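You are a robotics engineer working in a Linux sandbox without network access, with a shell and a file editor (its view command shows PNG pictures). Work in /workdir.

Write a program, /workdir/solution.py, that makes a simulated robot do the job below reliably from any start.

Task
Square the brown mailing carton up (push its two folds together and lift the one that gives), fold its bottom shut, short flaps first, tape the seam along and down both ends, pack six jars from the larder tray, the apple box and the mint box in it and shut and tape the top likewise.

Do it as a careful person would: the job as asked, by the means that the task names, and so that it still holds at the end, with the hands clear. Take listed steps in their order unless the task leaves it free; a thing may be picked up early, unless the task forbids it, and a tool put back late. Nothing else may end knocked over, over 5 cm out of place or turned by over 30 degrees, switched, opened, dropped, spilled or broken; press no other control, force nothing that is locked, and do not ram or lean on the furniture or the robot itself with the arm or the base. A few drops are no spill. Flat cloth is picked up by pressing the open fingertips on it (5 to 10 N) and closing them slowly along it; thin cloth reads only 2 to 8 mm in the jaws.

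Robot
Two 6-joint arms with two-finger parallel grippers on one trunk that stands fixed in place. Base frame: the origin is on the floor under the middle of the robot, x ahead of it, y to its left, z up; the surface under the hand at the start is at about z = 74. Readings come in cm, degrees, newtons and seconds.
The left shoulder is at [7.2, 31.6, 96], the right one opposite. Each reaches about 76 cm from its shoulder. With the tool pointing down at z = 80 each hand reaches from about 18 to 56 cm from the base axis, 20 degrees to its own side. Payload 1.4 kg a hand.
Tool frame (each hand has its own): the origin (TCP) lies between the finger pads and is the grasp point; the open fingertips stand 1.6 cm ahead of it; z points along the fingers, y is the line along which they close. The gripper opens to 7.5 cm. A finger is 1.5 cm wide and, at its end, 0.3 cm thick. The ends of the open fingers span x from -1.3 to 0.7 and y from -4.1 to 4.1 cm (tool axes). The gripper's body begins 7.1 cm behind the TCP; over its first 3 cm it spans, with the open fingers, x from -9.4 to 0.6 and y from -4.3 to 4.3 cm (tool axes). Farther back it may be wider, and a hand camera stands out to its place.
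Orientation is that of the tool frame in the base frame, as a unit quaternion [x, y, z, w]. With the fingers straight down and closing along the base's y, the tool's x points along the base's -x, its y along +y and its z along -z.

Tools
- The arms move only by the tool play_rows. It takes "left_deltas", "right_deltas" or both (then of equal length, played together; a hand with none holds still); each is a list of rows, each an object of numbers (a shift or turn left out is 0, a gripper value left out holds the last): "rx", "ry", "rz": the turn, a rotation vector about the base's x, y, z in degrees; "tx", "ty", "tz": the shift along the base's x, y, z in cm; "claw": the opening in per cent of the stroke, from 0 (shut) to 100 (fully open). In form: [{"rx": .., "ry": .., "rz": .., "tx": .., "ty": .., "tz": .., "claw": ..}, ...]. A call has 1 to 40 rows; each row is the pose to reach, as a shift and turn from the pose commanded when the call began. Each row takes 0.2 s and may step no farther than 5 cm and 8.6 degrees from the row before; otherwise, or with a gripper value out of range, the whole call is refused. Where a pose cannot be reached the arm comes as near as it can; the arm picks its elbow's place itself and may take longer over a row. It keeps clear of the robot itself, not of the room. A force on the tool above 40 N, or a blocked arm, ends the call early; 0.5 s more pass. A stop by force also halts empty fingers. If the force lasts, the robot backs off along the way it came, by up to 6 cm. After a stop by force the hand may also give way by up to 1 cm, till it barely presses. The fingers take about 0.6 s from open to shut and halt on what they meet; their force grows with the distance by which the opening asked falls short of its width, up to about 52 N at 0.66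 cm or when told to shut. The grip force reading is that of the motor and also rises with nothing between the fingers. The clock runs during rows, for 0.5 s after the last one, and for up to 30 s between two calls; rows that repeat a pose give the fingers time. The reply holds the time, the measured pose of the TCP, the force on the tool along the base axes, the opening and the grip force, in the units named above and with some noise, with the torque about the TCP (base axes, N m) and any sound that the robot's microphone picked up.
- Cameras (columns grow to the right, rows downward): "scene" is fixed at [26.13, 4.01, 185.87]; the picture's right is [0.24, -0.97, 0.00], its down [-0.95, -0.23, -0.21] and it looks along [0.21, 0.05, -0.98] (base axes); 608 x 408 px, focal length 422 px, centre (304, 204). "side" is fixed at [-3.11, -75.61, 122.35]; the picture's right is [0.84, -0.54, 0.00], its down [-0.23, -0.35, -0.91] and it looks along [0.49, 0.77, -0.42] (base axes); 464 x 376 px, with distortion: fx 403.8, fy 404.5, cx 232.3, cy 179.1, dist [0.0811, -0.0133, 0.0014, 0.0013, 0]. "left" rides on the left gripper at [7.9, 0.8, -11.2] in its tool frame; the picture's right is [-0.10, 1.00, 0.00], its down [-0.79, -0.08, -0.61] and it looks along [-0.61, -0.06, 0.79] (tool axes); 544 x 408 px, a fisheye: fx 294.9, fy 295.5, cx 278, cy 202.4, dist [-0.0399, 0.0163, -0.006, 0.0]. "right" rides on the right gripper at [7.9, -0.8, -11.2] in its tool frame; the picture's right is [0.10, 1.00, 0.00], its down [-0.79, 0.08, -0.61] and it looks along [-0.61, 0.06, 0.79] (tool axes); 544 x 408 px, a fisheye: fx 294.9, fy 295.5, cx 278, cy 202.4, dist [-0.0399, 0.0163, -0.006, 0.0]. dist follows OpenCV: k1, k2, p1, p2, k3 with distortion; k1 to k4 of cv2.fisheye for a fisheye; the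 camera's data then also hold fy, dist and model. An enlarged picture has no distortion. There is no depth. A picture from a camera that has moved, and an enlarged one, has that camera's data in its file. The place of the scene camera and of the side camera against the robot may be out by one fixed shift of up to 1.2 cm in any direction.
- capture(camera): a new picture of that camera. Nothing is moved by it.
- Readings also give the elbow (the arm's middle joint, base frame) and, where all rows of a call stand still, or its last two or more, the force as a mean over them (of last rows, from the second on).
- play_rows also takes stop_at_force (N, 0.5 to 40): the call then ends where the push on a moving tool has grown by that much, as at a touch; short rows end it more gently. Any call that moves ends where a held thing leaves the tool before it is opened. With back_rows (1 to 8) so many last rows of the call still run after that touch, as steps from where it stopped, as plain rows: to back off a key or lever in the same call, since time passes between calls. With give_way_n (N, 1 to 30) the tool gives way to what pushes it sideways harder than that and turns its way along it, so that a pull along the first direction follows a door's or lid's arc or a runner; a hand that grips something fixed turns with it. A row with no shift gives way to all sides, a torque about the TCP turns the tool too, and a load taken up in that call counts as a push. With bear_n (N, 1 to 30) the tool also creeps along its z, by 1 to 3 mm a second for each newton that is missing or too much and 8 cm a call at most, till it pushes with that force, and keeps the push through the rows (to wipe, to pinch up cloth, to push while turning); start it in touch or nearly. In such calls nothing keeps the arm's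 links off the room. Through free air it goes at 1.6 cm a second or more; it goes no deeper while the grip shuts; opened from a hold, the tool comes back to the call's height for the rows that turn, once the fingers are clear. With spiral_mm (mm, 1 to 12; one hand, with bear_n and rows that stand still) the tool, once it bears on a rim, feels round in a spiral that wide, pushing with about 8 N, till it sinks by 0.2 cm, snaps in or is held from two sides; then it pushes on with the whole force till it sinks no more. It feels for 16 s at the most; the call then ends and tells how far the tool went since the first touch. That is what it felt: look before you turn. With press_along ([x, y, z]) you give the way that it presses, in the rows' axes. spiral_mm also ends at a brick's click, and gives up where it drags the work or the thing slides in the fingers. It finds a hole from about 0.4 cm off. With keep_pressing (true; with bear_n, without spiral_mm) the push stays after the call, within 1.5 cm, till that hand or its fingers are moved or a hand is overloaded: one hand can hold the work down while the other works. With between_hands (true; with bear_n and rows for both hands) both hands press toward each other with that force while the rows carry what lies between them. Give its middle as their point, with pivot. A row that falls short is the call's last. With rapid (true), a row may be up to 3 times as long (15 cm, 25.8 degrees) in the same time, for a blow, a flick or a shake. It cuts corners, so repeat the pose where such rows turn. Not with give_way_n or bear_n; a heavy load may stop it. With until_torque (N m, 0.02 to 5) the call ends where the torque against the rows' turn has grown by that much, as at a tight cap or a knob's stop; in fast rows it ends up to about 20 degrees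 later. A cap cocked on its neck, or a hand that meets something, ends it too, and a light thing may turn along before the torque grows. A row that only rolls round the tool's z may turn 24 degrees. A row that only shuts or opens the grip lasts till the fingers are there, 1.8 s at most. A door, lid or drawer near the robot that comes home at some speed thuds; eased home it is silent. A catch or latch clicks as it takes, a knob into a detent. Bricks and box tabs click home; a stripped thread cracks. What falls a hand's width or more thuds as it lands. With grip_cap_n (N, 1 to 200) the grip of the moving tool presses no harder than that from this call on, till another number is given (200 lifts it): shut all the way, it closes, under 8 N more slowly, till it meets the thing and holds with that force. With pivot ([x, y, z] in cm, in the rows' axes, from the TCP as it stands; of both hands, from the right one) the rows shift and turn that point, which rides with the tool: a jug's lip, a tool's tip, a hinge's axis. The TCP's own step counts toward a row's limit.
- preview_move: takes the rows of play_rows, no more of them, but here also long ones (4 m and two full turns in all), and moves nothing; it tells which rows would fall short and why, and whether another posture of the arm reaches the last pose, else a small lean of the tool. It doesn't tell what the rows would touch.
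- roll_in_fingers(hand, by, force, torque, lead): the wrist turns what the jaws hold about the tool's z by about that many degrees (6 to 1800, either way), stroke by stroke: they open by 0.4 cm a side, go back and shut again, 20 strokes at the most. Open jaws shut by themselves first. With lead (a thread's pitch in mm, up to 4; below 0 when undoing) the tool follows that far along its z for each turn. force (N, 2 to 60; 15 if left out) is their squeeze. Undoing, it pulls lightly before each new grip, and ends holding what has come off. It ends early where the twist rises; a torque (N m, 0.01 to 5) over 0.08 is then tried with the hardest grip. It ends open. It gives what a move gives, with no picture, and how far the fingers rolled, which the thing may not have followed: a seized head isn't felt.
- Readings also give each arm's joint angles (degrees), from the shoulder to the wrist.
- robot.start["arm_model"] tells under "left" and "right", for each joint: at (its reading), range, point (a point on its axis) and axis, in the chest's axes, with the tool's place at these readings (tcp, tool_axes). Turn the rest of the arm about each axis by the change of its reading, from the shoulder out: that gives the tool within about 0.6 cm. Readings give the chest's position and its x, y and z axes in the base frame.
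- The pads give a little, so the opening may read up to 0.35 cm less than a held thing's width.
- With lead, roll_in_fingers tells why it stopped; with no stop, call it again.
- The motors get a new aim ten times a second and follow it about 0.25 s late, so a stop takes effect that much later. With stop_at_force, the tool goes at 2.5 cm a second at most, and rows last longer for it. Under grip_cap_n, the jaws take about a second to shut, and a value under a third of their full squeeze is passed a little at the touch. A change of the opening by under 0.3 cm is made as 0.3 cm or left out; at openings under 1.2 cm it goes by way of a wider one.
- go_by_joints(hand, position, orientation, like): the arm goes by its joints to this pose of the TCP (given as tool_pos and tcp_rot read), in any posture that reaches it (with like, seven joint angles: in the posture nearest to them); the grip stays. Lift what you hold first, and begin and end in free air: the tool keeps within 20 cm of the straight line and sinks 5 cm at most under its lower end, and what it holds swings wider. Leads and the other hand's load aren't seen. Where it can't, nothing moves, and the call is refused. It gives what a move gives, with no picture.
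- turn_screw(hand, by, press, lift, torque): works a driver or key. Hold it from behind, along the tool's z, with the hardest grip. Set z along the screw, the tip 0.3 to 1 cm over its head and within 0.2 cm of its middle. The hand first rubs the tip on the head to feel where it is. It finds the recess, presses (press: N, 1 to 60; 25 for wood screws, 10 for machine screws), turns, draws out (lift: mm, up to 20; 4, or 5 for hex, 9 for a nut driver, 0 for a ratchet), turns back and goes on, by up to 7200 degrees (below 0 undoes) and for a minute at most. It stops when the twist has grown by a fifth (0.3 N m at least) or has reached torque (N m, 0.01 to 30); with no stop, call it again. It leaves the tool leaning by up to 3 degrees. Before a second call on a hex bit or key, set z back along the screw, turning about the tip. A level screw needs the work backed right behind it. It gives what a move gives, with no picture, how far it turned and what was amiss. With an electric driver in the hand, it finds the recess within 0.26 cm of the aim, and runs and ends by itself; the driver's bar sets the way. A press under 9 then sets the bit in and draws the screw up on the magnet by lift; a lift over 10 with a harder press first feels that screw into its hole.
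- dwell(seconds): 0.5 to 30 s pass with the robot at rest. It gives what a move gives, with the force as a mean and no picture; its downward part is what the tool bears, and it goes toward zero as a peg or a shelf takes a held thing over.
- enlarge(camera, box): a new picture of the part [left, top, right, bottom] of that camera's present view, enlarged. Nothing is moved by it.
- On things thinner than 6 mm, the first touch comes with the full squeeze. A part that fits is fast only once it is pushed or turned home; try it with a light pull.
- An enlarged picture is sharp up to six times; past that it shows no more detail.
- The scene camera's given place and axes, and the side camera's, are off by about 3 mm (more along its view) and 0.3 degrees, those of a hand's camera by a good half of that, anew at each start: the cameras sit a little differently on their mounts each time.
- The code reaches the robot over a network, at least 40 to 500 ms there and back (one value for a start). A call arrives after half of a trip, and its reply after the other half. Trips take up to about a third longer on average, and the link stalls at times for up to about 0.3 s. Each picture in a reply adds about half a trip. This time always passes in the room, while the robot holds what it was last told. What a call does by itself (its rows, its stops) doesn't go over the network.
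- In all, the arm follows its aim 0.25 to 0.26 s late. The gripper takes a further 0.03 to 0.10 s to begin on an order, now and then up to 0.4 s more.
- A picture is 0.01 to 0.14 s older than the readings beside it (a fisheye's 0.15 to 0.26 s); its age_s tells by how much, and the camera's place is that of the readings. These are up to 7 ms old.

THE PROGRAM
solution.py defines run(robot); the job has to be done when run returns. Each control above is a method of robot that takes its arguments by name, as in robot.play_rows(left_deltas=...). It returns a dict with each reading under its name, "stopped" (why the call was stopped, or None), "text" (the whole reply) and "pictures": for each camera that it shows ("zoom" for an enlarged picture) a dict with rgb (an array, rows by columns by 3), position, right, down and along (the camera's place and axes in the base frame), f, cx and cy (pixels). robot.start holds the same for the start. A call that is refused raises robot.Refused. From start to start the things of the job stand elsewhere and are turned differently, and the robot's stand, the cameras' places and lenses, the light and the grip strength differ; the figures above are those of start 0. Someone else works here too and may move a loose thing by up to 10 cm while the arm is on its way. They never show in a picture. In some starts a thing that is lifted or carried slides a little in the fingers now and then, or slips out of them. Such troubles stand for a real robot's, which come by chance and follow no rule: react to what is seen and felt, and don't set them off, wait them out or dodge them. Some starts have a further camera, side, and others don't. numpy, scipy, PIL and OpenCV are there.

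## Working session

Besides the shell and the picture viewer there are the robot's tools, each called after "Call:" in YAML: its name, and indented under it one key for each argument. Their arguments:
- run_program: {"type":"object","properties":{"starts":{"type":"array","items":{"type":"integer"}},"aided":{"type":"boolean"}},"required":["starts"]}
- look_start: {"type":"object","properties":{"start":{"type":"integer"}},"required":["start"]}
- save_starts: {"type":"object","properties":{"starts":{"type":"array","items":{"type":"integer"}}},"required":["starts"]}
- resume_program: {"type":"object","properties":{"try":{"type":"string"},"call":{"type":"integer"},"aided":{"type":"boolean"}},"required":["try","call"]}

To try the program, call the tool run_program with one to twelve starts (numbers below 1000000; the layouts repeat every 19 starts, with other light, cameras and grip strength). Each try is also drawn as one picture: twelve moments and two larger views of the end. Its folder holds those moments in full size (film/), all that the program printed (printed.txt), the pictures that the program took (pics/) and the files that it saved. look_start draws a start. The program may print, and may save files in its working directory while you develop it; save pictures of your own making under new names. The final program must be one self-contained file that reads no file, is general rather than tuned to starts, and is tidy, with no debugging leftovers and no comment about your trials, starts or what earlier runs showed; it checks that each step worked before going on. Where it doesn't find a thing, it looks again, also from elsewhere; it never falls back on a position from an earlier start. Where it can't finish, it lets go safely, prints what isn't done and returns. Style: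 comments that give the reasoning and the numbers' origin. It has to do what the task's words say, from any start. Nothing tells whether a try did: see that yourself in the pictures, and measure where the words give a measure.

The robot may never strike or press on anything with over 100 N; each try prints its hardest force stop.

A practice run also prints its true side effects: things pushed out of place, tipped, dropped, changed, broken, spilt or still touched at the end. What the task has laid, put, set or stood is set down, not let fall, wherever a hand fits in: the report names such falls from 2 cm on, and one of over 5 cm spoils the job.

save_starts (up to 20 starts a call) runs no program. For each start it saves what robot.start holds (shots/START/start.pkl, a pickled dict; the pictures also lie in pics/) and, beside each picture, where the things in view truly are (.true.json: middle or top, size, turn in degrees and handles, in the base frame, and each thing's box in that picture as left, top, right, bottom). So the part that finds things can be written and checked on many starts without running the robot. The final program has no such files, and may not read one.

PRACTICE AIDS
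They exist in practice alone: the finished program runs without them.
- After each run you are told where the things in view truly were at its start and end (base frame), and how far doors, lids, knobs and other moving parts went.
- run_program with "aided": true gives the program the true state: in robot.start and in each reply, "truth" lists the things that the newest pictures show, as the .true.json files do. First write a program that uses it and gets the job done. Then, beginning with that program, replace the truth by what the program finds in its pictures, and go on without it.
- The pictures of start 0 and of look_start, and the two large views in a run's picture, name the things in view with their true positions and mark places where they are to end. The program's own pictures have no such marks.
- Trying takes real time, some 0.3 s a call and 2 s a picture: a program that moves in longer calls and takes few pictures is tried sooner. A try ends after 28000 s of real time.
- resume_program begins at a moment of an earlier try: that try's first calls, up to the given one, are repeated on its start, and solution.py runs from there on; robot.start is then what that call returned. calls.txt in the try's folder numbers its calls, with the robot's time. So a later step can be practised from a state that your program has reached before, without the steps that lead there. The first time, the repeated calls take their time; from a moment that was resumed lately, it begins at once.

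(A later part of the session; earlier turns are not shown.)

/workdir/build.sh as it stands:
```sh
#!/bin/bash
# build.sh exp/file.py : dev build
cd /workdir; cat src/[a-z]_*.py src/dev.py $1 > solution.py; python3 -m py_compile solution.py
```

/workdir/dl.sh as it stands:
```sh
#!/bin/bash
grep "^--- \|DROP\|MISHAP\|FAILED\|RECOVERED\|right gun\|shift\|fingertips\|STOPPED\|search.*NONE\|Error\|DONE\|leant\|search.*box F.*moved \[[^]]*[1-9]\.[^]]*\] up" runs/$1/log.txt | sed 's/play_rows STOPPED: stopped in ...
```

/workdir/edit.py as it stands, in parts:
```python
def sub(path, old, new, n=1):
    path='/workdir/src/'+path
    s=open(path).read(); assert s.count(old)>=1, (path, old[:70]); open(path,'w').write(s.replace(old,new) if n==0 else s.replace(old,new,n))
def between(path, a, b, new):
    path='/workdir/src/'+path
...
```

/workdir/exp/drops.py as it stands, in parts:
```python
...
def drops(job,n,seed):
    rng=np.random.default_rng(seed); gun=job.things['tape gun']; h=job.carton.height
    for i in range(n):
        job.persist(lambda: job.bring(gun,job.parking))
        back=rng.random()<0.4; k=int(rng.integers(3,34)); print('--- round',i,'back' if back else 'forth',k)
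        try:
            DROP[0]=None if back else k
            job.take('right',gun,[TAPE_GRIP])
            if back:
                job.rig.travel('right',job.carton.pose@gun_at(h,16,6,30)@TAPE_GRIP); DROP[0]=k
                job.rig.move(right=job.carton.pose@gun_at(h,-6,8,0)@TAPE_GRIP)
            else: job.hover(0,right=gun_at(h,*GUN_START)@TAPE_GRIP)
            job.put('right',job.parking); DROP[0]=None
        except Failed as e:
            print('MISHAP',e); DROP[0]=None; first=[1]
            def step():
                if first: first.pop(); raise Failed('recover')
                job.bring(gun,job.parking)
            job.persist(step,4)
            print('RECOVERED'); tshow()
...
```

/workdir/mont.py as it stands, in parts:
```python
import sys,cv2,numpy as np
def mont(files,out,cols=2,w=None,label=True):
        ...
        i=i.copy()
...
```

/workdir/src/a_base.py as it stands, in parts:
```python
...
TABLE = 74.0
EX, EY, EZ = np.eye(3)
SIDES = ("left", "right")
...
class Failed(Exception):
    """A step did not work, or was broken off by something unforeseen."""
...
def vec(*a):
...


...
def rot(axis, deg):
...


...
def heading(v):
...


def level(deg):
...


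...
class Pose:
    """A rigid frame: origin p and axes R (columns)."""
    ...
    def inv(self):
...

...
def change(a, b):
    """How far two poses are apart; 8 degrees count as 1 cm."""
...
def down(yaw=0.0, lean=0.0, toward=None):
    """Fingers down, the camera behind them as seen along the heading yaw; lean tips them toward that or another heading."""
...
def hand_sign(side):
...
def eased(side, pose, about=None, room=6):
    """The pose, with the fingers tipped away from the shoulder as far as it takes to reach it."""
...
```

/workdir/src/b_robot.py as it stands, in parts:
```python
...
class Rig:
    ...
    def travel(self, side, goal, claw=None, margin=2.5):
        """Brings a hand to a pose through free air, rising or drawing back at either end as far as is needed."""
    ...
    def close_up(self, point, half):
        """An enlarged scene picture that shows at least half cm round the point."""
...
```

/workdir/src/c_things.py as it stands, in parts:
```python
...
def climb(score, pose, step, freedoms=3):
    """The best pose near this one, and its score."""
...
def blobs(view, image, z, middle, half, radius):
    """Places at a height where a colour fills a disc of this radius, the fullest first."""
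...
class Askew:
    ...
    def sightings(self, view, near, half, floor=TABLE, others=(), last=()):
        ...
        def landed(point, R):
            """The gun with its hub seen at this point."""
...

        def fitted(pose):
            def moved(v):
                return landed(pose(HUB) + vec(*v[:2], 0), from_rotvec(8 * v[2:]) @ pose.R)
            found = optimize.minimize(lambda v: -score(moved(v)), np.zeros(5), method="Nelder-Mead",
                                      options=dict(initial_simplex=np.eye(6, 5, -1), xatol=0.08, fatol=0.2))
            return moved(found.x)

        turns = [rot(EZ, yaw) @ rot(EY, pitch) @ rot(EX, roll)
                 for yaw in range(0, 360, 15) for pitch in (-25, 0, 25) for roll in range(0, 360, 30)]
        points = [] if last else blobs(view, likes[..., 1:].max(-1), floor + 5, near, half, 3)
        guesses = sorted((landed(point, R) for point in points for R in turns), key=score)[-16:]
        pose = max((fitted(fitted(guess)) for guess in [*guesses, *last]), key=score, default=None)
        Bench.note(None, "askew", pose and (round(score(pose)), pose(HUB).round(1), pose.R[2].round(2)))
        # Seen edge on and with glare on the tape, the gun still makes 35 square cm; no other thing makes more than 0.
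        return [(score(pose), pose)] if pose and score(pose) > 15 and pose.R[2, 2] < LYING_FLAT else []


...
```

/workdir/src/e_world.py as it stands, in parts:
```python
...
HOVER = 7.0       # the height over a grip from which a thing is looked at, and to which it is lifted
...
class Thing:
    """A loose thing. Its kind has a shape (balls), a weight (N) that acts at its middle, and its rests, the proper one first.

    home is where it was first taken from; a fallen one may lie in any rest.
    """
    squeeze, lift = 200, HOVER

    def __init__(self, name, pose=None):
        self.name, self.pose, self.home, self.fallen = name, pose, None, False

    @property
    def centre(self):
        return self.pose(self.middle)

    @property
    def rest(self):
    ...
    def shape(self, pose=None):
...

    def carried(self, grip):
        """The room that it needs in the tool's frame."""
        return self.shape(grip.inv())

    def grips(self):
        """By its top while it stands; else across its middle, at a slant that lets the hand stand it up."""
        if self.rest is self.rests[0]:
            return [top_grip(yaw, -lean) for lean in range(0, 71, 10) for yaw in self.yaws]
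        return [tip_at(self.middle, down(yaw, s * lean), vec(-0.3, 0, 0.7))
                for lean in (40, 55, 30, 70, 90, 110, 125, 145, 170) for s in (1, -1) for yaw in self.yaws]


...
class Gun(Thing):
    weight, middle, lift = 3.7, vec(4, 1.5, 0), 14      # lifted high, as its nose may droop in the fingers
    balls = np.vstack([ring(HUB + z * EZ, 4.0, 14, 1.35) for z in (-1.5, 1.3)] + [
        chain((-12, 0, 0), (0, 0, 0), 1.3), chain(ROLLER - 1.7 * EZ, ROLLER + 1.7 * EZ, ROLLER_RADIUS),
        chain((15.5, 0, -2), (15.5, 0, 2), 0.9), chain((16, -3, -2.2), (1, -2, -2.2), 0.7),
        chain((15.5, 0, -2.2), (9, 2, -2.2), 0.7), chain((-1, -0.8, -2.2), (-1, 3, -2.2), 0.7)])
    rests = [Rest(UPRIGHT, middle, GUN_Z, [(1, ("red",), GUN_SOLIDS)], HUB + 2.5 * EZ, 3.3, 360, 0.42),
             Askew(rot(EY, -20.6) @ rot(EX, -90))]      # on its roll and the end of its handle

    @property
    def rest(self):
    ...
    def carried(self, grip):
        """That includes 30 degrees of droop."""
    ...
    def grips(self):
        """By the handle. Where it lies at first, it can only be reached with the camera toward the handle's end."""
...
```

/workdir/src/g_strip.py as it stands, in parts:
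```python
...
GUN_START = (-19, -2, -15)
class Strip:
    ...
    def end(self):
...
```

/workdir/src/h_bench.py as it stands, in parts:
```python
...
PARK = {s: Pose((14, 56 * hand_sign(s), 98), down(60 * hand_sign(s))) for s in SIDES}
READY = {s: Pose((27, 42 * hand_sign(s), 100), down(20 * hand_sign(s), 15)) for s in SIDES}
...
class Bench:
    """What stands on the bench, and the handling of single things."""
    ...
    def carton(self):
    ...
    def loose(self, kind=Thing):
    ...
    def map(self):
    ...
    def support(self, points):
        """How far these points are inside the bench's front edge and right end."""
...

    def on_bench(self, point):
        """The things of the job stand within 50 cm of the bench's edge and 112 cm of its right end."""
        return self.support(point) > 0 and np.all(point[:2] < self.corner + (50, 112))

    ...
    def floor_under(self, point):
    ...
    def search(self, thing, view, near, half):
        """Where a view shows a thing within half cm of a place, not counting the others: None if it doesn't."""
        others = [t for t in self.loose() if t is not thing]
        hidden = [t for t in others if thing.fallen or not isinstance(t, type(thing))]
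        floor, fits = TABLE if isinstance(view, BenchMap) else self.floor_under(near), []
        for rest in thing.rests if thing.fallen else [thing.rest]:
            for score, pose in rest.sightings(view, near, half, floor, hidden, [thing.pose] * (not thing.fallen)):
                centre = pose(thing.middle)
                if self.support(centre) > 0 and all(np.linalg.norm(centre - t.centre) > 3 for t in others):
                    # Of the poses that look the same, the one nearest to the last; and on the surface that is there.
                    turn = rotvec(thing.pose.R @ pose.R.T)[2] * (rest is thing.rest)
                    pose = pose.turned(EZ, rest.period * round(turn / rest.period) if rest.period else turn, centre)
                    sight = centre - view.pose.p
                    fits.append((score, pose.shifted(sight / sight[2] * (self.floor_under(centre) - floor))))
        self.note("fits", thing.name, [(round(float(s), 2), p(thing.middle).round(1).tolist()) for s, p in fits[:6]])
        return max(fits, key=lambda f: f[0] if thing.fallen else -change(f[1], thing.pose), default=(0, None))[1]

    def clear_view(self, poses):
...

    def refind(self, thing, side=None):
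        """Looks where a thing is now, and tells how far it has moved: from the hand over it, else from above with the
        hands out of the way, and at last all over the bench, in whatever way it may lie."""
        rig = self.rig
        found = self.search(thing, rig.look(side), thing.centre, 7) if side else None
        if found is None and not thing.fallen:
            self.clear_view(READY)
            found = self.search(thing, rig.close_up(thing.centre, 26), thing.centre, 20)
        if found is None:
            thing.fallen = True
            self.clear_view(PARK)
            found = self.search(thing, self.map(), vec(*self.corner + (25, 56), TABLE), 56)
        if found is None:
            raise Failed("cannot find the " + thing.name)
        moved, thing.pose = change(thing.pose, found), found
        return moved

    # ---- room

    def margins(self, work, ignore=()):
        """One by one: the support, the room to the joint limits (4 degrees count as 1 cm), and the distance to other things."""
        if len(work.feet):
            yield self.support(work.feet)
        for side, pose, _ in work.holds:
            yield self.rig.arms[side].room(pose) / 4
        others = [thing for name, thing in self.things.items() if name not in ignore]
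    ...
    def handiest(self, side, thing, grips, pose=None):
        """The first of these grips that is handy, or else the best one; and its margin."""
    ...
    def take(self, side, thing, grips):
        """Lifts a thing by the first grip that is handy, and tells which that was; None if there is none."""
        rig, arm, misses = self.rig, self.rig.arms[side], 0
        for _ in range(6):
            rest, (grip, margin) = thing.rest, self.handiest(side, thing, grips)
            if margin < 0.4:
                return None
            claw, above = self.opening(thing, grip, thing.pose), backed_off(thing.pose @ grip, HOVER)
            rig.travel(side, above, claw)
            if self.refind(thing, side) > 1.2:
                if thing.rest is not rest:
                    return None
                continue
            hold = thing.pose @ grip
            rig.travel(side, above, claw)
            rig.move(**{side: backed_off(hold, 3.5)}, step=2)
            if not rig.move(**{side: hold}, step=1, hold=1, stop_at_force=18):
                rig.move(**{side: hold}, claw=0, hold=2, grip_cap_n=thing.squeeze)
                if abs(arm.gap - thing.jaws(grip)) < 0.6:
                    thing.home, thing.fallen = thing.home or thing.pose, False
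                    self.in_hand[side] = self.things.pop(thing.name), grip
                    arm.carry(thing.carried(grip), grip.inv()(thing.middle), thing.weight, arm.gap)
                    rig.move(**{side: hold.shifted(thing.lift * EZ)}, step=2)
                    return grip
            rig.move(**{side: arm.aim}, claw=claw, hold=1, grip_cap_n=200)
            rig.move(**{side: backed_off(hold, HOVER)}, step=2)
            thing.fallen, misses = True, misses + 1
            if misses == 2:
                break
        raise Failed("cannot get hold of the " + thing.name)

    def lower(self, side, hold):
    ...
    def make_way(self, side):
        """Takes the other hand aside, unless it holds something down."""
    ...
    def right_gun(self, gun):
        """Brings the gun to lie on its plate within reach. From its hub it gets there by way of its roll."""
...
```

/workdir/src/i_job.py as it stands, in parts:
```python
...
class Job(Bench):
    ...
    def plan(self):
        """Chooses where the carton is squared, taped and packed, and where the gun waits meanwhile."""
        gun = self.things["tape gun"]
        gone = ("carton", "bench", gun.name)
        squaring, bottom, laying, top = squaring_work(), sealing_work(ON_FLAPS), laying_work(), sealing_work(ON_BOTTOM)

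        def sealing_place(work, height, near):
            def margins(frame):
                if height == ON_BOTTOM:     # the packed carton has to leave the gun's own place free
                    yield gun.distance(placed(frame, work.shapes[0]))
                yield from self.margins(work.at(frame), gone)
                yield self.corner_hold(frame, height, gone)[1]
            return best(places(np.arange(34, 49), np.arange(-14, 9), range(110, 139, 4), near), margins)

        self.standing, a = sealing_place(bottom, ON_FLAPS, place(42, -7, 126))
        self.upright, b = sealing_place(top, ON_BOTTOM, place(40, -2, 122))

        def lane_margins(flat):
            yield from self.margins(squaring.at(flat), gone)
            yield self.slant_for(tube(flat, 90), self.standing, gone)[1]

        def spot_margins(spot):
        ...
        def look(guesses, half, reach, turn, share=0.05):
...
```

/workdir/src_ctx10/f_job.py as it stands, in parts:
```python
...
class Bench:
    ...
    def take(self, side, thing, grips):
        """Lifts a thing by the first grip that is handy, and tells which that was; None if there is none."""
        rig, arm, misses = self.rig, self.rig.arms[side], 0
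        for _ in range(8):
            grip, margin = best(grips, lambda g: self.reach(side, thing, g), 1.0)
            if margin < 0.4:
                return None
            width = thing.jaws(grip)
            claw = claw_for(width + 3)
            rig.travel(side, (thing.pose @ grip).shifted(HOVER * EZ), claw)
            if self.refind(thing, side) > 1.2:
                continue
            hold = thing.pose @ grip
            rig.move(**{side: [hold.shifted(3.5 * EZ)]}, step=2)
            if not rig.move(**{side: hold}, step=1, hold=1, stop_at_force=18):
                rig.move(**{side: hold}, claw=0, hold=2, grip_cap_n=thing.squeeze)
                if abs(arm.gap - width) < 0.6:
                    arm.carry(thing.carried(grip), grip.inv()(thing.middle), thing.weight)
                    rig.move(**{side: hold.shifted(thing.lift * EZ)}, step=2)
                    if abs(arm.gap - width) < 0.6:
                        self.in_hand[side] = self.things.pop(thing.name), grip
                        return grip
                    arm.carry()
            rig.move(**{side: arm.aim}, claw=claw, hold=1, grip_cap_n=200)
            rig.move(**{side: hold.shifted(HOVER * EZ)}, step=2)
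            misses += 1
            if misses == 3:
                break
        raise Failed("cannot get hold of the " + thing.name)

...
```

```bash
cd /workdir; ./dl.sh 067_start42
```

```text
--- round 0 forth 26
DROP at hub [ 58. -33. 96.] x [-0.5 0.6 -0.6] z [-0.9 -0.4 0.3]
MISHAP dropped
[190] MISHAP recover
[207] right gun [ 67.6 -22.9 76.9 ] [0. 0. 1.] False False
[207] fingertips right [ 67.6 -22.9 79.8 ] [ 54.9 -35.6 79.8 ] [ 0.5 -0. -0.8] 4.3
[225] right gun [ 53.6 -37.0 76.9 ] [0. 0. 1.] True False
[225] shift tape gun 1 True 0.9 ('right', ([ 38.1, -48.3, 76.9]), ([0., 0., 1.]))
[228] search tape gun F fisheye NONE | true [ 56.9 -38.4 76.9] yaw 137 tilt 0
RECOVERED
--- round 1 back 32
DROP at hub [ 41. -44. 97.] x [0.6 0.8 0. ] z [-0.1 0. 1. ]
MISHAP dropped
[255] MISHAP recover
[272] right gun [ 43.7 -44.0 76.9 ] [0. 0. 1.] True False
[272] shift tape gun 11 True 1.2 ('right', ([ 38.1, -48.3, 76.9]), ([0., 0., 1.]))
RECOVERED
--- round 2 forth 10
DROP at hub [ 41. -46. 95.] x [0.6 0.8 0.1] z [-0.2 0. 1. ]
MISHAP dropped
[293] MISHAP recover
[309] right gun [ 43.3 -45.0 76.9 ] [0. 0. 1.] True False
[309] shift tape gun 6 True 1.7 ('right', ([ 38.1, -48.3, 76.9]), ([0., 0., 1.]))
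RECOVERED
--- round 3 forth 12
DROP at hub [ 45. -44. 95.] x [0.5 0.9 0.1] z [-0.3 0. 1. ]
MISHAP dropped
[330] MISHAP recover
[342] search apple box F scene moved [ 3.2 -4.5] up [0. 0. 1.] | true [ 52.8 -57.2 77.6] yaw -174 tilt 0 err [ 0.1 -0.5 
[346] right gun [ 47.3 -50.9 76.9 ] [0. 0. 1.] True False
[346] shift tape gun 15 True 2.6 ('right', ([ 38.1, -48.3, 76.9]), ([0., 0., 1.]))
 [355] row 9 (right hand): the force on the tool changed by as much as was asked; the 
RECOVERED
--- round 4 forth 10
DROP at hub [ 46. -43. 92.] x [0.5 0.9 0.1] z [-0.3 0. 1. ]
MISHAP dropped
[369] MISHAP recover
[384] search apple box F scene moved [ 2.8 -1.3] up [0. 0. 1.] | true [ 56.5 -60.5 77.6] yaw -138 tilt 0 err [-0.7 1.5 0
[388] search mint box F scene NONE | true [ 64.9 -60.3 77.6] yaw -60 tilt 0
[388] MISHAP cannot find the mint box
[405] search mint box F scene NONE | true [ 64.9 -60.3 77.6] yaw -60 tilt 0
[405] MISHAP cannot find the mint box
[422] search mint box F scene NONE | true [ 64.9 -60.3 77.6] yaw -60 tilt 0
[422] MISHAP cannot find the mint box
[422] MISHAP cannot find the mint box
FAILED 7 drops cannot find the mint box
[441] search mint box F scene NONE | true [ 64.9 -60.3 77.6] yaw -60 tilt 0
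[441] MISHAP cannot find the mint box
[441] shift tape gun 4 False -68.0 ('right', ([ 38. , -24. , 76.9]), ([0., 0., 1.]))
[441] MISHAP the tape gun is out of reach
[458] search mint box F scene NONE | true [ 64.9 -60.3 77.6] yaw -60 tilt 0
[458] MISHAP cannot find the mint box
```

```bash
cd /workdir; python3 mont.py /tmp/m.png 2 800 runs/067_start42/find388.png runs/067_start42/find228.png
```

```text
(no output)
```

View /tmp/m.png

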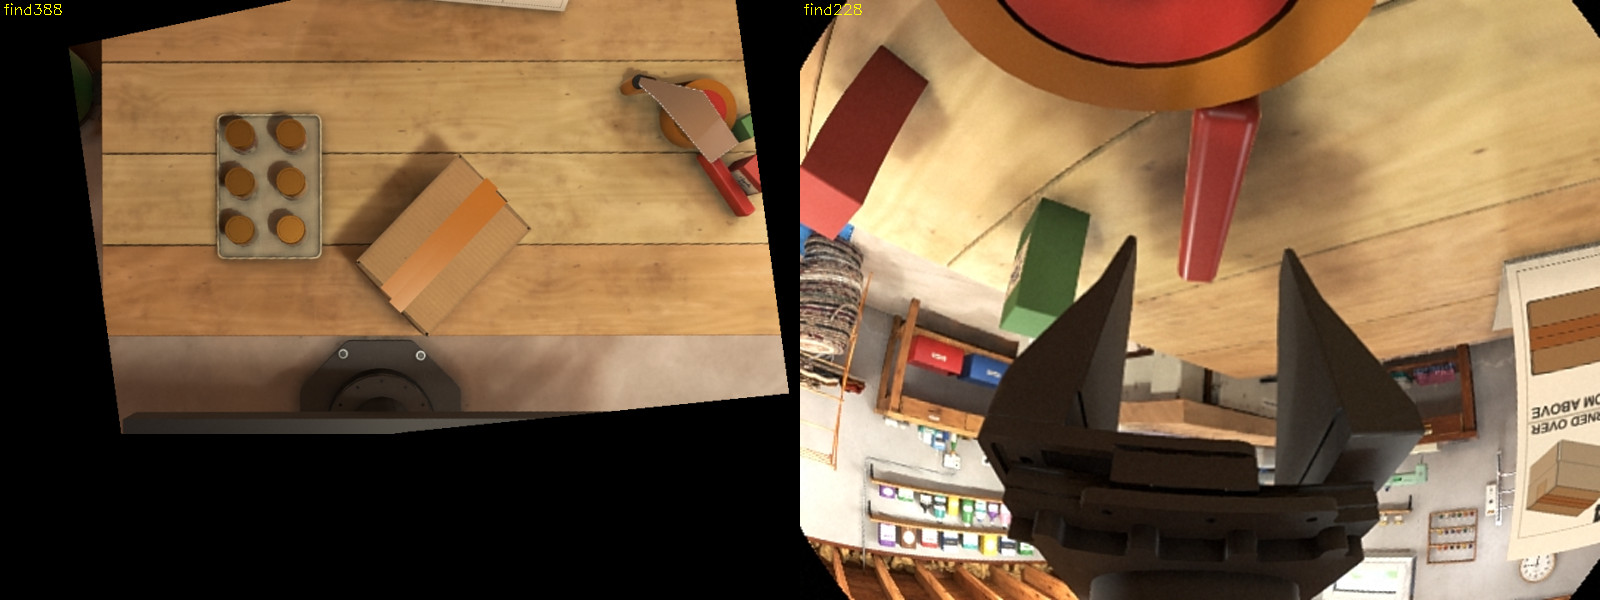

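```bash
cd /workdir; grep -n "GUN_START\|\.lift\|lift," src/*.py exp/drops.py | cut -c1-170; sed -n 46,73p src/f_plan.py; grep -n "def look_at\|def peer\|def calibrate" -A22 src/d_calib.py | head -50
```

```text
src/a_base.py:176:    q = vec(-s * yaw, lift, bend, tilt - lift - bend + 90, 90 + s * swing, -s * roll)
src/g_strip.py:5:GUN_START = (-19, -2, -15)
src/g_strip.py:18:        self.stop, self.fix, self.harder = (*GUN_START, 0, 0), np.zeros(3), 1.0
src/h_bench.py:149:        yield from self.margins(Work([(side, hold.shifted(rise * EZ), claw) for rise in (0, thing.lift)], [], []), (thing.name, "tray", "bench"))
src/h_bench.py:193:                    rig.move(**{side: hold.shifted(thing.lift * EZ)}, step=2)
src/h_bench.py:205:        return not touched or self.rig.arms[side].at.p[2] - hold.p[2] < self.in_hand[side][0].lift / 4
src/h_bench.py:223:        self.rig.travel(side, hold.shifted(thing.lift * EZ))
src/i_job.py:387:            self.hover(0, right=gun_at(self.carton.height, *GUN_START) @ TAPE_GRIP)
exp/drops.py:27:            else: job.hover(0,right=gun_at(h,*GUN_START)@TAPE_GRIP)


def raising_work(carton, goal, slant):
    path = raising(carton, goal, slant)
    poses = [path[0].shifted(-5 * path[0].R[:, 2]), *path[::2], goal @ flap_hold(carton.height, slant, 0)]
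    return Work([("left", p, 60) for p in poses], [], [])


def sealing_work(height):
    guns = [gun_at(height, *p) for p in ((-16, -5, -10), (-10, 1.7, 0), (8, 1.2, 25), (12.55, -5, 50), (12.55, -5, 26))]
    holds = [("right", short_fold(f, height, a), 0) for f in (NEAR, FAR) for a in (0, 45, 105)]
    holds += [("left", fork(f, height, a)[0], 60) for f in (FIRST, SECOND) for a in (0, 52, 90)]
    holds += [("right", bar(height, 0), 0), ("right", bar(height, 6), 0), ("right", pin(height), 0)]
    holds += [("right", g @ TAPE_GRIP, 30) for g in guns]
    if height == ON_BOTTOM:
        for k, slot in enumerate(SLOTS):
            hold = slot_pose(slot, JAR_HEIGHT if k < 6 else BOX[2]) @ top_grip(0, slot.lean)
            holds += [("left" if k < 6 else "right", hold.shifted(rise * EZ), 75) for rise in (0, 6)]
    body = lattice((-11.4, -7.9, 0), (11.4, 7.9, height + FLAP), 2.5)
    return Work(holds, [body] + [placed(g, Gun.balls) for g in guns], brick((-7, -3.5, 0), (7, 3.5, 0)) * (1.25 if height == ON_FLAPS else 1))


def laying_work():
    """In the frame of the spot over which the carton is laid down."""
    first, raised, last = BEFORE_PINCH @ Pose(PINCH), Pose((0, 3, PINCH_CLEAR)), Pose((0, 0, PINCH_LYING))
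    holds = [(s, p, 0) for s in SIDES for p in (BEFORE_PINCH @ lid_drag(s), beside_pinch(s, first), pinch(s, raised),
                                                pinch(s, last), beside_pinch(s, last))]
    return Work(holds, [lattice((-11.4, -9, 0), (11.4, 15, 18), 2.5)], brick((-8.7, -6, 0), (8.7, 3.4, 0)))
85:def calibrate(rig, bench, bare):
86-    """The motors' readings are some degrees off: measure both arms against the scene camera's map."""
87-    shots, wood = [], {s: [] for s in SIDES}
88-    for rise in (0.0, 2.5):
89-        for (x, y, z), yaw, lean, swing, roll in CALIBRATION_LOOKS:
90-            goals = {}
91-            for side in SIDES:
92-                s = hand_sign(side)
93-                goals[side] = Pose((x - rise, s * y, z + rise), down(s * yaw, lean) @ rot(EX, s * swing) @ rot(EZ, s * roll))
94-            rig.move(**goals, step=4.5, turn=8.2, hold=1)
95-            for side, arm in rig.arms.items():
96-                view = rig.look(side)
97-                camera = arm.read @ (arm.at @ arm.model.mount).inv() @ view.pose
98-                found = locate_camera(bench, bare, view, arm.at.p)
99-                if found is not None:
100-                    shots.append((side, arm.q, arm.read, camera, found))
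101-                    points = bench.points[bare][::40]
102-                    colours, seen = sample(view, points, beside_fingers(view))
103-                    wood[side].append(bench.wood + wood_tint(colours[seen]) - wood_tint(sample(bench, points[seen])[0]))
104-        models, scale, misfit = fit_arms(shots, vec(*bench.pose.p[:2], TABLE))
105-        good = [sum(shot[0] == side and m < 2.5 for shot, m in zip(shots, misfit)) for side in SIDES]
106-        if min(good) >= 4:
107-            break
```

```bash
cd /workdir; cat > k2.py <<'E'
exec(open('/workdir/edit.py').read())
sub('g_strip.py','''GUN_START = (-19, -2, -15)
''','''def gun_start(height):
    """Where the gun is brought to hang: beyond the far end, its roller a hand's width over the bench."""
    return -19, 7 - height, -15
''')
sub('g_strip.py','(*GUN_START, 0, 0)','(*gun_start(self.height), 0, 0)')
sub('i_job.py','*GUN_START)','*gun_start(self.carton.height))')
sub('h_bench.py','(0, thing.lift)','(0, HOVER)'); sub('h_bench.py','thing.lift * EZ','HOVER * EZ',0)
sub('h_bench.py','< self.in_hand[side][0].lift / 4','< 1.75')
sub('e_world.py','    squeeze, lift = 200, HOVER\n','    squeeze = 200\n')
sub('e_world.py','''    weight, middle, lift = 3.7, vec(4, 1.5, 0), 14      # lifted high, as its nose may droop in the fingers
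''','''    weight, middle = 3.7, vec(4, 1.5, 0)
''')
between('e_world.py','''    def carried(self, grip):
        """That includes''','''    def grips(self):
        """By the handle''','')
between('e_world.py','''    def carried(self, grip):''','''    def grips(self):
        """By its top''','')
sub('h_bench.py','thing.carried(grip)','thing.shape(grip.inv())',0)
sub('e_world.py','a fallen one may lie in any rest.','a fallen one has yet to be found, in whatever rest.')
sub('h_bench.py','''    def on_bench(self, point):
        """The things of the job stand within 50 cm of the bench's edge and 112 cm of its right end."""
        return self.support(point) > 0 and np.all(point[:2] < self.corner + (50, 112))''','''    def on_bench(self, point, depth=50):
        """At first the things of the job stand within 50 cm of the bench's edge and 112 cm of its right end."""
        return self.support(point) > 0 and np.all(point[:2] < self.corner + (depth, depth + 62))''')
sub('h_bench.py','if self.support(centre) > 0 and all(','if self.on_bench(centre, 56) and all(')
sub('h_bench.py','TABLE if isinstance(view, BenchMap) else self.floor_under(near), []','TABLE if thing.fallen else self.floor_under(near), []')
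between('h_bench.py','''    def refind(self''','''    # ---- room''','''    def wide_views(self, near):
        """Views of the bench with the place that each is searched round: from above, then from a hand held high."""
        self.clear_view(PARK)
        yield self.map(), vec(*self.corner + (25, 56), TABLE), 62
        for point in [near] + [vec(self.corner[0] + 28, y, TABLE) for y in (-55, -20, 20, 50)]:
            side = SIDES[int(point[1] < 0)]
            toward = heading(point - vec(6, 30 * hand_sign(side), 0))
            self.make_way(side)
            self.rig.travel(side, eased(side, Pose((*(point - 8 * level(toward))[:2], 101), down(toward))), 100)
            yield self.rig.look(side), point, 28

    def refind(self, thing, side=None):
        """Looks where a thing is now, and tells how far it has moved: from the hand over it, else from above with the
        hands out of the way, and at last all over the bench, in whatever way it may lie."""
        rig, found = self.rig, None
        if side and not thing.fallen:
            found = self.search(thing, rig.look(side), thing.centre, 7)
        if found is None and not thing.fallen:
            self.clear_view(READY)
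            found = self.search(thing, rig.close_up(thing.centre, 26), thing.centre, 20)
        if found is None:
            thing.fallen = True
            found = next(filter(None, (self.search(thing, *view) for view in self.wide_views(thing.centre))), None)
        if found is None:
            raise Failed("cannot find the " + thing.name)
        moved, thing.pose, thing.fallen = change(thing.pose, found), found, False
        return moved

''')
sub('h_bench.py','''        rig, arm, misses = self.rig, self.rig.arms[side], 0
        for _ in range(6):
            rest, (grip, margin) = thing.rest, self.handiest(side, thing, grips)
            if margin < 0.4:
                return None''','''        rig, arm, rest, misses = self.rig, self.rig.arms[side], thing.rest, 0
        for _ in range(6):
            grip, margin = self.handiest(side, thing, grips)
            if margin < 0.4 or thing.rest is not rest:
                return None''')
sub('h_bench.py','''                if thing.rest is not rest:
                    return None
                continue''','''                continue''')
sub('h_bench.py','thing.home, thing.fallen = thing.home or thing.pose, False','thing.home = thing.home or thing.pose')
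sub('h_bench.py','''            if misses == 2:
                break
''','''            if misses == 2:
                break
            self.refind(thing)
''')
sub('i_job.py','''        gun = self.things["tape gun"]
        for thing in sorted(self.loose(), key=lambda t: -t.weight):
            # The gun may have hit the boxes as it fell.
            thing.fallen |= gun.fallen and isinstance(thing, Box) and thing.name not in self.packed
            if thing.fallen:
                self.refind(thing)
        self.right_gun(gun)
''','''        gun = self.things["tape gun"]
        if gun.fallen:
            self.refind(gun)
            for box in self.loose(Box):     # it may have hit them as it fell
                box.fallen = True
        for thing in self.loose():
            # What cannot be found now may lie hidden by the gun; it is looked for again when it is needed.
            with contextlib.suppress(Failed):
                if thing.fallen:
                    self.refind(thing)
        self.right_gun(gun)
''')
between('c_things.py','''        turns = [rot(EZ, yaw) @ rot(EY, pitch)''','''        Bench.note(None, "askew"''','''        turns = [rot(EZ, yaw) @ rot(EY, pitch) @ rot(EX, roll)
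                 for yaw in range(0, 360, 15) for pitch in (-25, 0, 25) for roll in range(0, 360, 30)]
        if last:
            pose = climb(score, last[0], 0.5)[0]
        else:
            points = blobs(view, likes[..., 1:].max(-1), floor + 5, near, half, 3)
            guesses = sorted((landed(point, R) for point in points for R in turns), key=score)[-16:]
            pose = max((fitted(fitted(guess)) for guess in guesses), key=score, default=None)
''')
E
python3 k2.py; sed -i 's/\*GUN_START)/*gun_start(h))/' exp/drops.py; grep -n "def fetch" -A10 src/h_bench.py | head -3; ./build.sh exp/all.py; cat dryall.py; python3 dryall.py 4 2>&1 | tail -12
```

```text
276:    def fetch(self, side, thing, grips):
277-        """Lifts a thing by one of these grips; if it lies on its side or too far off, it is first set down anew."""
278-        for _ in range(4):
"""kinematic dry run of the whole job on layout N: python3 dryall.py N [v]"""
import runpy, pickle, os, sys, json, numpy as np, glob, io, contextlib
from scipy.spatial.transform import Rotation
os.environ['DRY']='1'; os.makedirs('/tmp/dry', exist_ok=True)
G = runpy.run_path('/workdir/solution.py'); G = G['run'].__globals__; globals().update({k:v for k,v in G.items() if not k.startswith('__')})
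N=int(sys.argv[1]); V=len(sys.argv)>2
LAY={0:(19,36.5),1:(29,21.5),2:(24,26.5),3:(24,26.5),4:(29,21.5),5:(29,41.5),6:(24,21.5),7:(19,26.5),11:(19,26.5),8:(14,26.5),9:(34,31.5),10:(19,31.5),18:(19,31.5),12:(19,36.5),16:(19,36.5),13:(24,36.5),14:(24,41.5),15:(24,41.5),17:(24,31.5)}
S = pickle.load(open(f'/workdir/shots/{N}/start.pkl', 'rb')); S.pop('truth',None)
D={}; JARS=set()
for f in glob.glob(f'/workdir/shots/{N}/pics/*.true.json'):
    for t in json.load(open(f))['things']:
        if t['name']=='jar': JARS.add(tuple(t['centre']))
        else: D[t['name']]=t
SNAP=[0]
_go=Strip.go
def go(s,*st,**k): SNAP[0]=int(st[-1][2]==44); return _go(s,*st,**k)
Strip.go=go; Strip.miss=lambda s:np.zeros(3)
class Mock:
    class Refused(Exception): pass
    start = S; width=0.35
    def __init__(s): s.t = 0; s.claw=dict(left=100,right=100); s.w=dict(left=0,right=0); s.told={k:Pose(S[k+'_tool_pos'],Rotation.from_quat(S[k+'_tcp_rot']).as_matrix()) for k in SIDES}
    def reply(s):
        r = dict(stopped=None, text='heard: rip'+' snap'*SNAP[0], time=s.t, pictures={})
        for k in SIDES:
            p = s.told[k]; q = solve_arm(k, p)[0]
            r.update({k+'_joint angles': np.insert(q, 2, 0), k+'_tool_pos': p.p, k+'_tcp_rot': Rotation.from_matrix(p.R).as_quat(), k+'_ft_force': [0,0,7], k+'_moment': [0,0,0], k+'_finger_gap': max(s.claw[k]*.075,s.w[k]), k+'_finger_force': 20})
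        return r
    def play_rows(s, **a):
        for k in SIDES:
            rows = a.get(k+'_deltas')
            if not rows: continue
            p0 = last = s.told[k]; assert len(rows) <= 40
            for r in rows:
                p = Pose(p0.p + [r['tx'], r['ty'], r['tz']], from_rotvec([r['rx'], r['ry'], r['rz']]) @ p0.R)
                d, an = last.gap(p); assert d <= 5 and an <= 8.6, (d, an); assert 0<=r['claw']<=100; last = p
            s.told[k] = last; s.claw[k] = r['claw']; n = len(rows)
            if r['claw']>0: s.w[k]=0
            elif 'grip_cap_n' in a: s.w[k]=.35 if a['grip_cap_n']==20 else s.width
        s.t += 0.2*n + 0.7
        return s.reply()
    def dwell(s, seconds): s.t += seconds; return s.reply()
m = Mock()
def survey(self):
    self.rig.move(**PARK, step=4.5, turn=8.2); e,ty=LAY[N]; self.corner=vec(e,ty-92); T=self.things
    T['card']=Block(Pose((e+57,0,TABLE)),(10,200,70)); c=D['brown mailing carton']
    T['carton']=tube(place(*c['centre'][:2],c['yaw']+90)@Pose((0,-7.55,0)),FLAT)
    T['tape gun']=Gun('tape gun',place(e+26+N%3-1,ty-60+N%4-1.5,(N*7)%30-11,TABLE+GUN_Z))
    for k,p in enumerate(sorted(JARS)): T['jar %d'%(k+1)]=Jar('jar %d'%(k+1),Pose((*p[:2],81)))
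    T['tray']=Block(Pose((e+25.5,ty,TABLE+.7)),(25.8,18.4,1.4))
    for n in BOXES: T[n]=Box(n,BOXES[n]); T[n].pose=place(*D[n]['centre'][:2],D[n]['yaw'],81.2)
Bench.survey=survey; Bench.refind=lambda *a:0; Bench.search=lambda *a:None; Job.see_carton=lambda *a,**k:0; Rig.look=lambda *a:None
G['gun_sits_right']=lambda v,g:True
CUR=['']
for K in (Jar,Box,Gun):
    def jaws(s,g,_j=K.jaws): m.width=_j(s,g); CUR[0]=s.name; return m.width
    K.jaws=jaws
_p=G['_play']; import traceback
def play(self,tracks,**o):
    fr=[f for f in traceback.extract_stack() if 'solution' in f.filename and f.name not in ('move','<lambda>')]; where='%s:%d'%(fr[-1].name,fr[-1].lineno)+(' <%s:%d'%(fr[-2].name,fr[-2].lineno) if len(fr)>1 else '')
    n=len(next(iter(tracks.values()))); worst={}
    for k in range(n):
        B={s:a.shape(*tracks[s][k][:2]) if s in tracks else a.shape() for s,a in self.arms.items()}
        for s in tracks:
            c={name:t.distance(B[s]) for name,t in self.obstacles.items()}; c['arm']=Balls(B['left']).distance(B['right']); c['room']=self.arms[s].room(tracks[s][k][0],tracks[s][k][2])/2
            for name,v in c.items(): worst[s[0],name]=min(worst.get((s[0],name),99),v)
    free=fr[-1].name in ('travel','pack') or 'pack' in where and fr[-1].name=='let_go'
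    bad={k:round(float(v),1) for k,v in worst.items() if v<(0.0 if free or k[1] not in ('carton','bench') else -2.5) and not (fr[-1].name in ('take','let_go') and k[1]==CUR[0])}
    if fr[-1].name in ('take','lower','let_go') and CUR[0]=='tape gun': bad.pop(('r','bench'),0)
    if bad: print('  LIMIT [%d]'%G['NCALL'][0],where,bad)
    return _p(self,tracks,**o)
Rig.play=play; Rig.call=lambda self,name,**a:(G['NCALL'].__setitem__(0,G['NCALL'][0]+1),G['_call'](self,name,**a))[1]
os.chdir('/tmp/dry'); buf = io.StringIO()
try:
    with contextlib.redirect_stdout(buf): G['run'](m)
finally:
    L = [l for l in buf.getvalue().split('\n') if l and (V or any(w in l for w in ('LIMIT','FAILED','margins','shift','MISHAP')))]
    print('LAYOUT',N,LAY[N],'time %.0f calls %d'%(m.t,G['NCALL'][0])); print('\n'.join(L[:200 if V else 30]))
LAYOUT 4 (29, 21.5) time 776 calls 357
[1] 0s margins 2.36 2.15 2.59 4.16 2.14
[1] 0s shift tape gun 16 True 2.65 ('right', array([ 38.1, -46.3,  76.9]), array([0., 0., 1.]))
[196] 0s shift jar 5 16 True 1.64 ('left', array([38. , 18. , 77.3]), array([0., 0., 1.]))
[220] 0s shift jar 6 22 True 6.73 ('left', array([38. , 27. , 77.3]), array([0., 0., 1.]))
[258] 0s shift mint box 5 True 3.88 ('right', array([ 41. , -57. ,  77.6]), array([0., 0., 1.]))
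[345] 0s shift tape gun 19 True 2.65 ('right', array([ 58.4, -37.4,  76.9]), array([0., 0., 1.]))
```

```bash
cd /workdir; sed -i 's/rng.random()<0.4/rng.random()<0.25/' exp/drops.py; cat exp/drops.py > exp/x.py; echo "
def run(robot): with_drops(robot,6,12,2)" >> exp/x.py; ./build.sh exp/x.py; sed -i 's/| cut -c1/| grep -v "MISHAP dropped\\|MISHAP recover\\|RECOVERED\\|1.\\] True False$" | sed "s\\/, (\\\\[0., 0., 1.\\\\]))\\/\\/" | cut -c1/' dl.sh; cat dl.sh
```

```text
#!/bin/bash
grep "^--- \|DROP\|MISHAP\|FAILED\|RECOVERED\|right gun\|shift\|fingertips\|STOPPED\|search.*NONE\|Error\|DONE\|leant\|search.*box F.*moved \[[^]]*[1-9]\.[^]]*\] up" runs/$1/log.txt | sed 's/play_rows STOPPED: stopped in//; s/  */ /g; s/\(\.[0-9]\)[0-9]*/\1/g; s/array//g; s/^\(\[[0-9]*\]\) [0-9]*s/\1/' | cut -c1-${2:-120}sed: -e expression #1, char 100: unknown option to 's'
```

Call:
resume_program:
  try: "065_start42"
  call: 182
  aided: true

```text
start 42: the program ran to its end; ended at 1467 s after 556 calls; force stops 0; side effects: none; picture: runs/068_start42/film.png
truly, at the start (base frame, cm): brown mailing carton middle [46.8, -1.4, 74.2], turned -110.0 degrees; jar middle [54.5, 17.3, 77.7], turned -99.0 degrees; brown mailing carton inside top [42.8, 0.0, 81.8], turned -110.0 degrees; jar middle [54.5, 25.7, 77.7], turned -81.0 degrees; jar middle [62.4, 17.3, 77.7], turned -81.0 degrees; jar middle [62.4, 25.7, 77.7], turned -90.0 degrees; jar middle [46.6, 25.7, 77.7], turned -99.0 degrees; jar middle [46.6, 17.3, 77.7], turned -90.0 degrees; apple box middle [48.8, -52.2, 77.6], turned -100.0 degrees; mint box middle [63.3, -55.7, 77.6], turned -74.0 degrees; brown mailing carton back bottom flap middle [33.6, -12.6, 75.1], turned to 0.0 degrees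 (shut 90.0, open 0.0); brown mailing carton right bottom flap middle [32.7, -16.0, 74.4], turned to -0.0 degrees (shut 90.0, open 0.0); brown mailing carton back wall middle [41.7, -15.5, 75.1], turned to 178.0 degrees (shut 90.0, open 0.0); brown mailing carton right wall middle [40.5, -18.9, 74.4], turned to 2.0 degrees (shut 90.0, open 0.0); brown mailing carton front bottom flap middle [38.7, 1.5, 74.2], turned to 0.0 degrees (shut 90.0, open 0.0); brown mailing carton left bottom flap middle [40.2, 4.7, 74.8], turned to 0.0 degrees (shut 90.0, open 0.0)
truly, at the end (base frame, cm): brown mailing carton middle [37.7, -11.9, 86.4], turned -44.0 degrees; jar middle [54.5, 17.3, 77.7], turned -99.0 degrees; brown mailing carton inside top [43.0, -6.3, 90.6], turned -44.0 degrees; jar middle [54.5, 25.7, 77.7], turned -81.0 degrees; jar middle [62.4, 17.3, 77.7], turned -81.0 degrees; jar middle [62.4, 25.7, 77.7], turned -90.0 degrees; jar middle [46.6, 25.7, 77.7], turned -99.0 degrees; jar middle [46.6, 17.3, 77.7], turned -90.0 degrees; apple box middle [50.3, -55.2, 77.6], turned -117.0 degrees; mint box middle [63.4, -56.0, 77.6], turned -78.0 degrees; red tape gun middle [36.9, -38.5, 78.9], turned 155.0 degrees; brown mailing carton front bottom flap middle [40.3, -9.1, 91.2], turned to 90.3 degrees (shut 90.0, open 0.0); brown mailing carton right bottom flap middle [48.6, -11.6, 90.8], turned to 90.0 degrees (shut 90.0, open 0.0); brown mailing carton front top flap middle [37.7, -11.8, 77.8], turned to 0.4 degrees (shut 90.0, open 0.0); brown mailing carton right wall middle [51.3, -14.3, 86.4], turned to 87.4 degrees (shut 90.0, open 0.0); brown mailing carton left bottom flap middle [37.8, -1.6, 90.8], turned to 90.0 degrees (shut 90.0, open 0.0)
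truly, parts that move: brown mailing carton back bottom flap turns from 90 (shut) to 0 (open) degrees: 0 at the start, 0 to 90.3 on the way, 90.3 at the end; brown mailing carton right bottom flap turns from 90 (shut) to 0 (open) degrees: -0 at the start, -0 to 90 on the way, 90 at the end; brown mailing carton back wall turns from 90 (shut) to 0 (open) degrees: 178 at the start, 92.6 to 178 on the way, 92.6 at the end; brown mailing carton right wall turns from 90 (shut) to 0 (open) degrees: 2 at the start, 2 to 87.4 on the way, 87.4 at the end; brown mailing carton front bottom flap turns from 90 (shut) to 0 (open) degrees: 0 at the start, 0 to 90.3 on the way, 90.3 at the end; brown mailing carton left bottom flap turns from 90 (shut) to 0 (open) degrees: 0 at the start, 0 to 90 on the way, 90 at the end; brown mailing carton front top flap turns from 90 (shut) to 0 (open) degrees: 0.4 at the start, 0.4 to 0.4 on the way, 0.4 at the end; brown mailing carton right top flap turns from 90 (shut) to 0 (open) degrees: 0 at the start, 0 to 0 on the way, 0 at the end
FAILED 7 drops the tape gun cannot be laid on its plate
```

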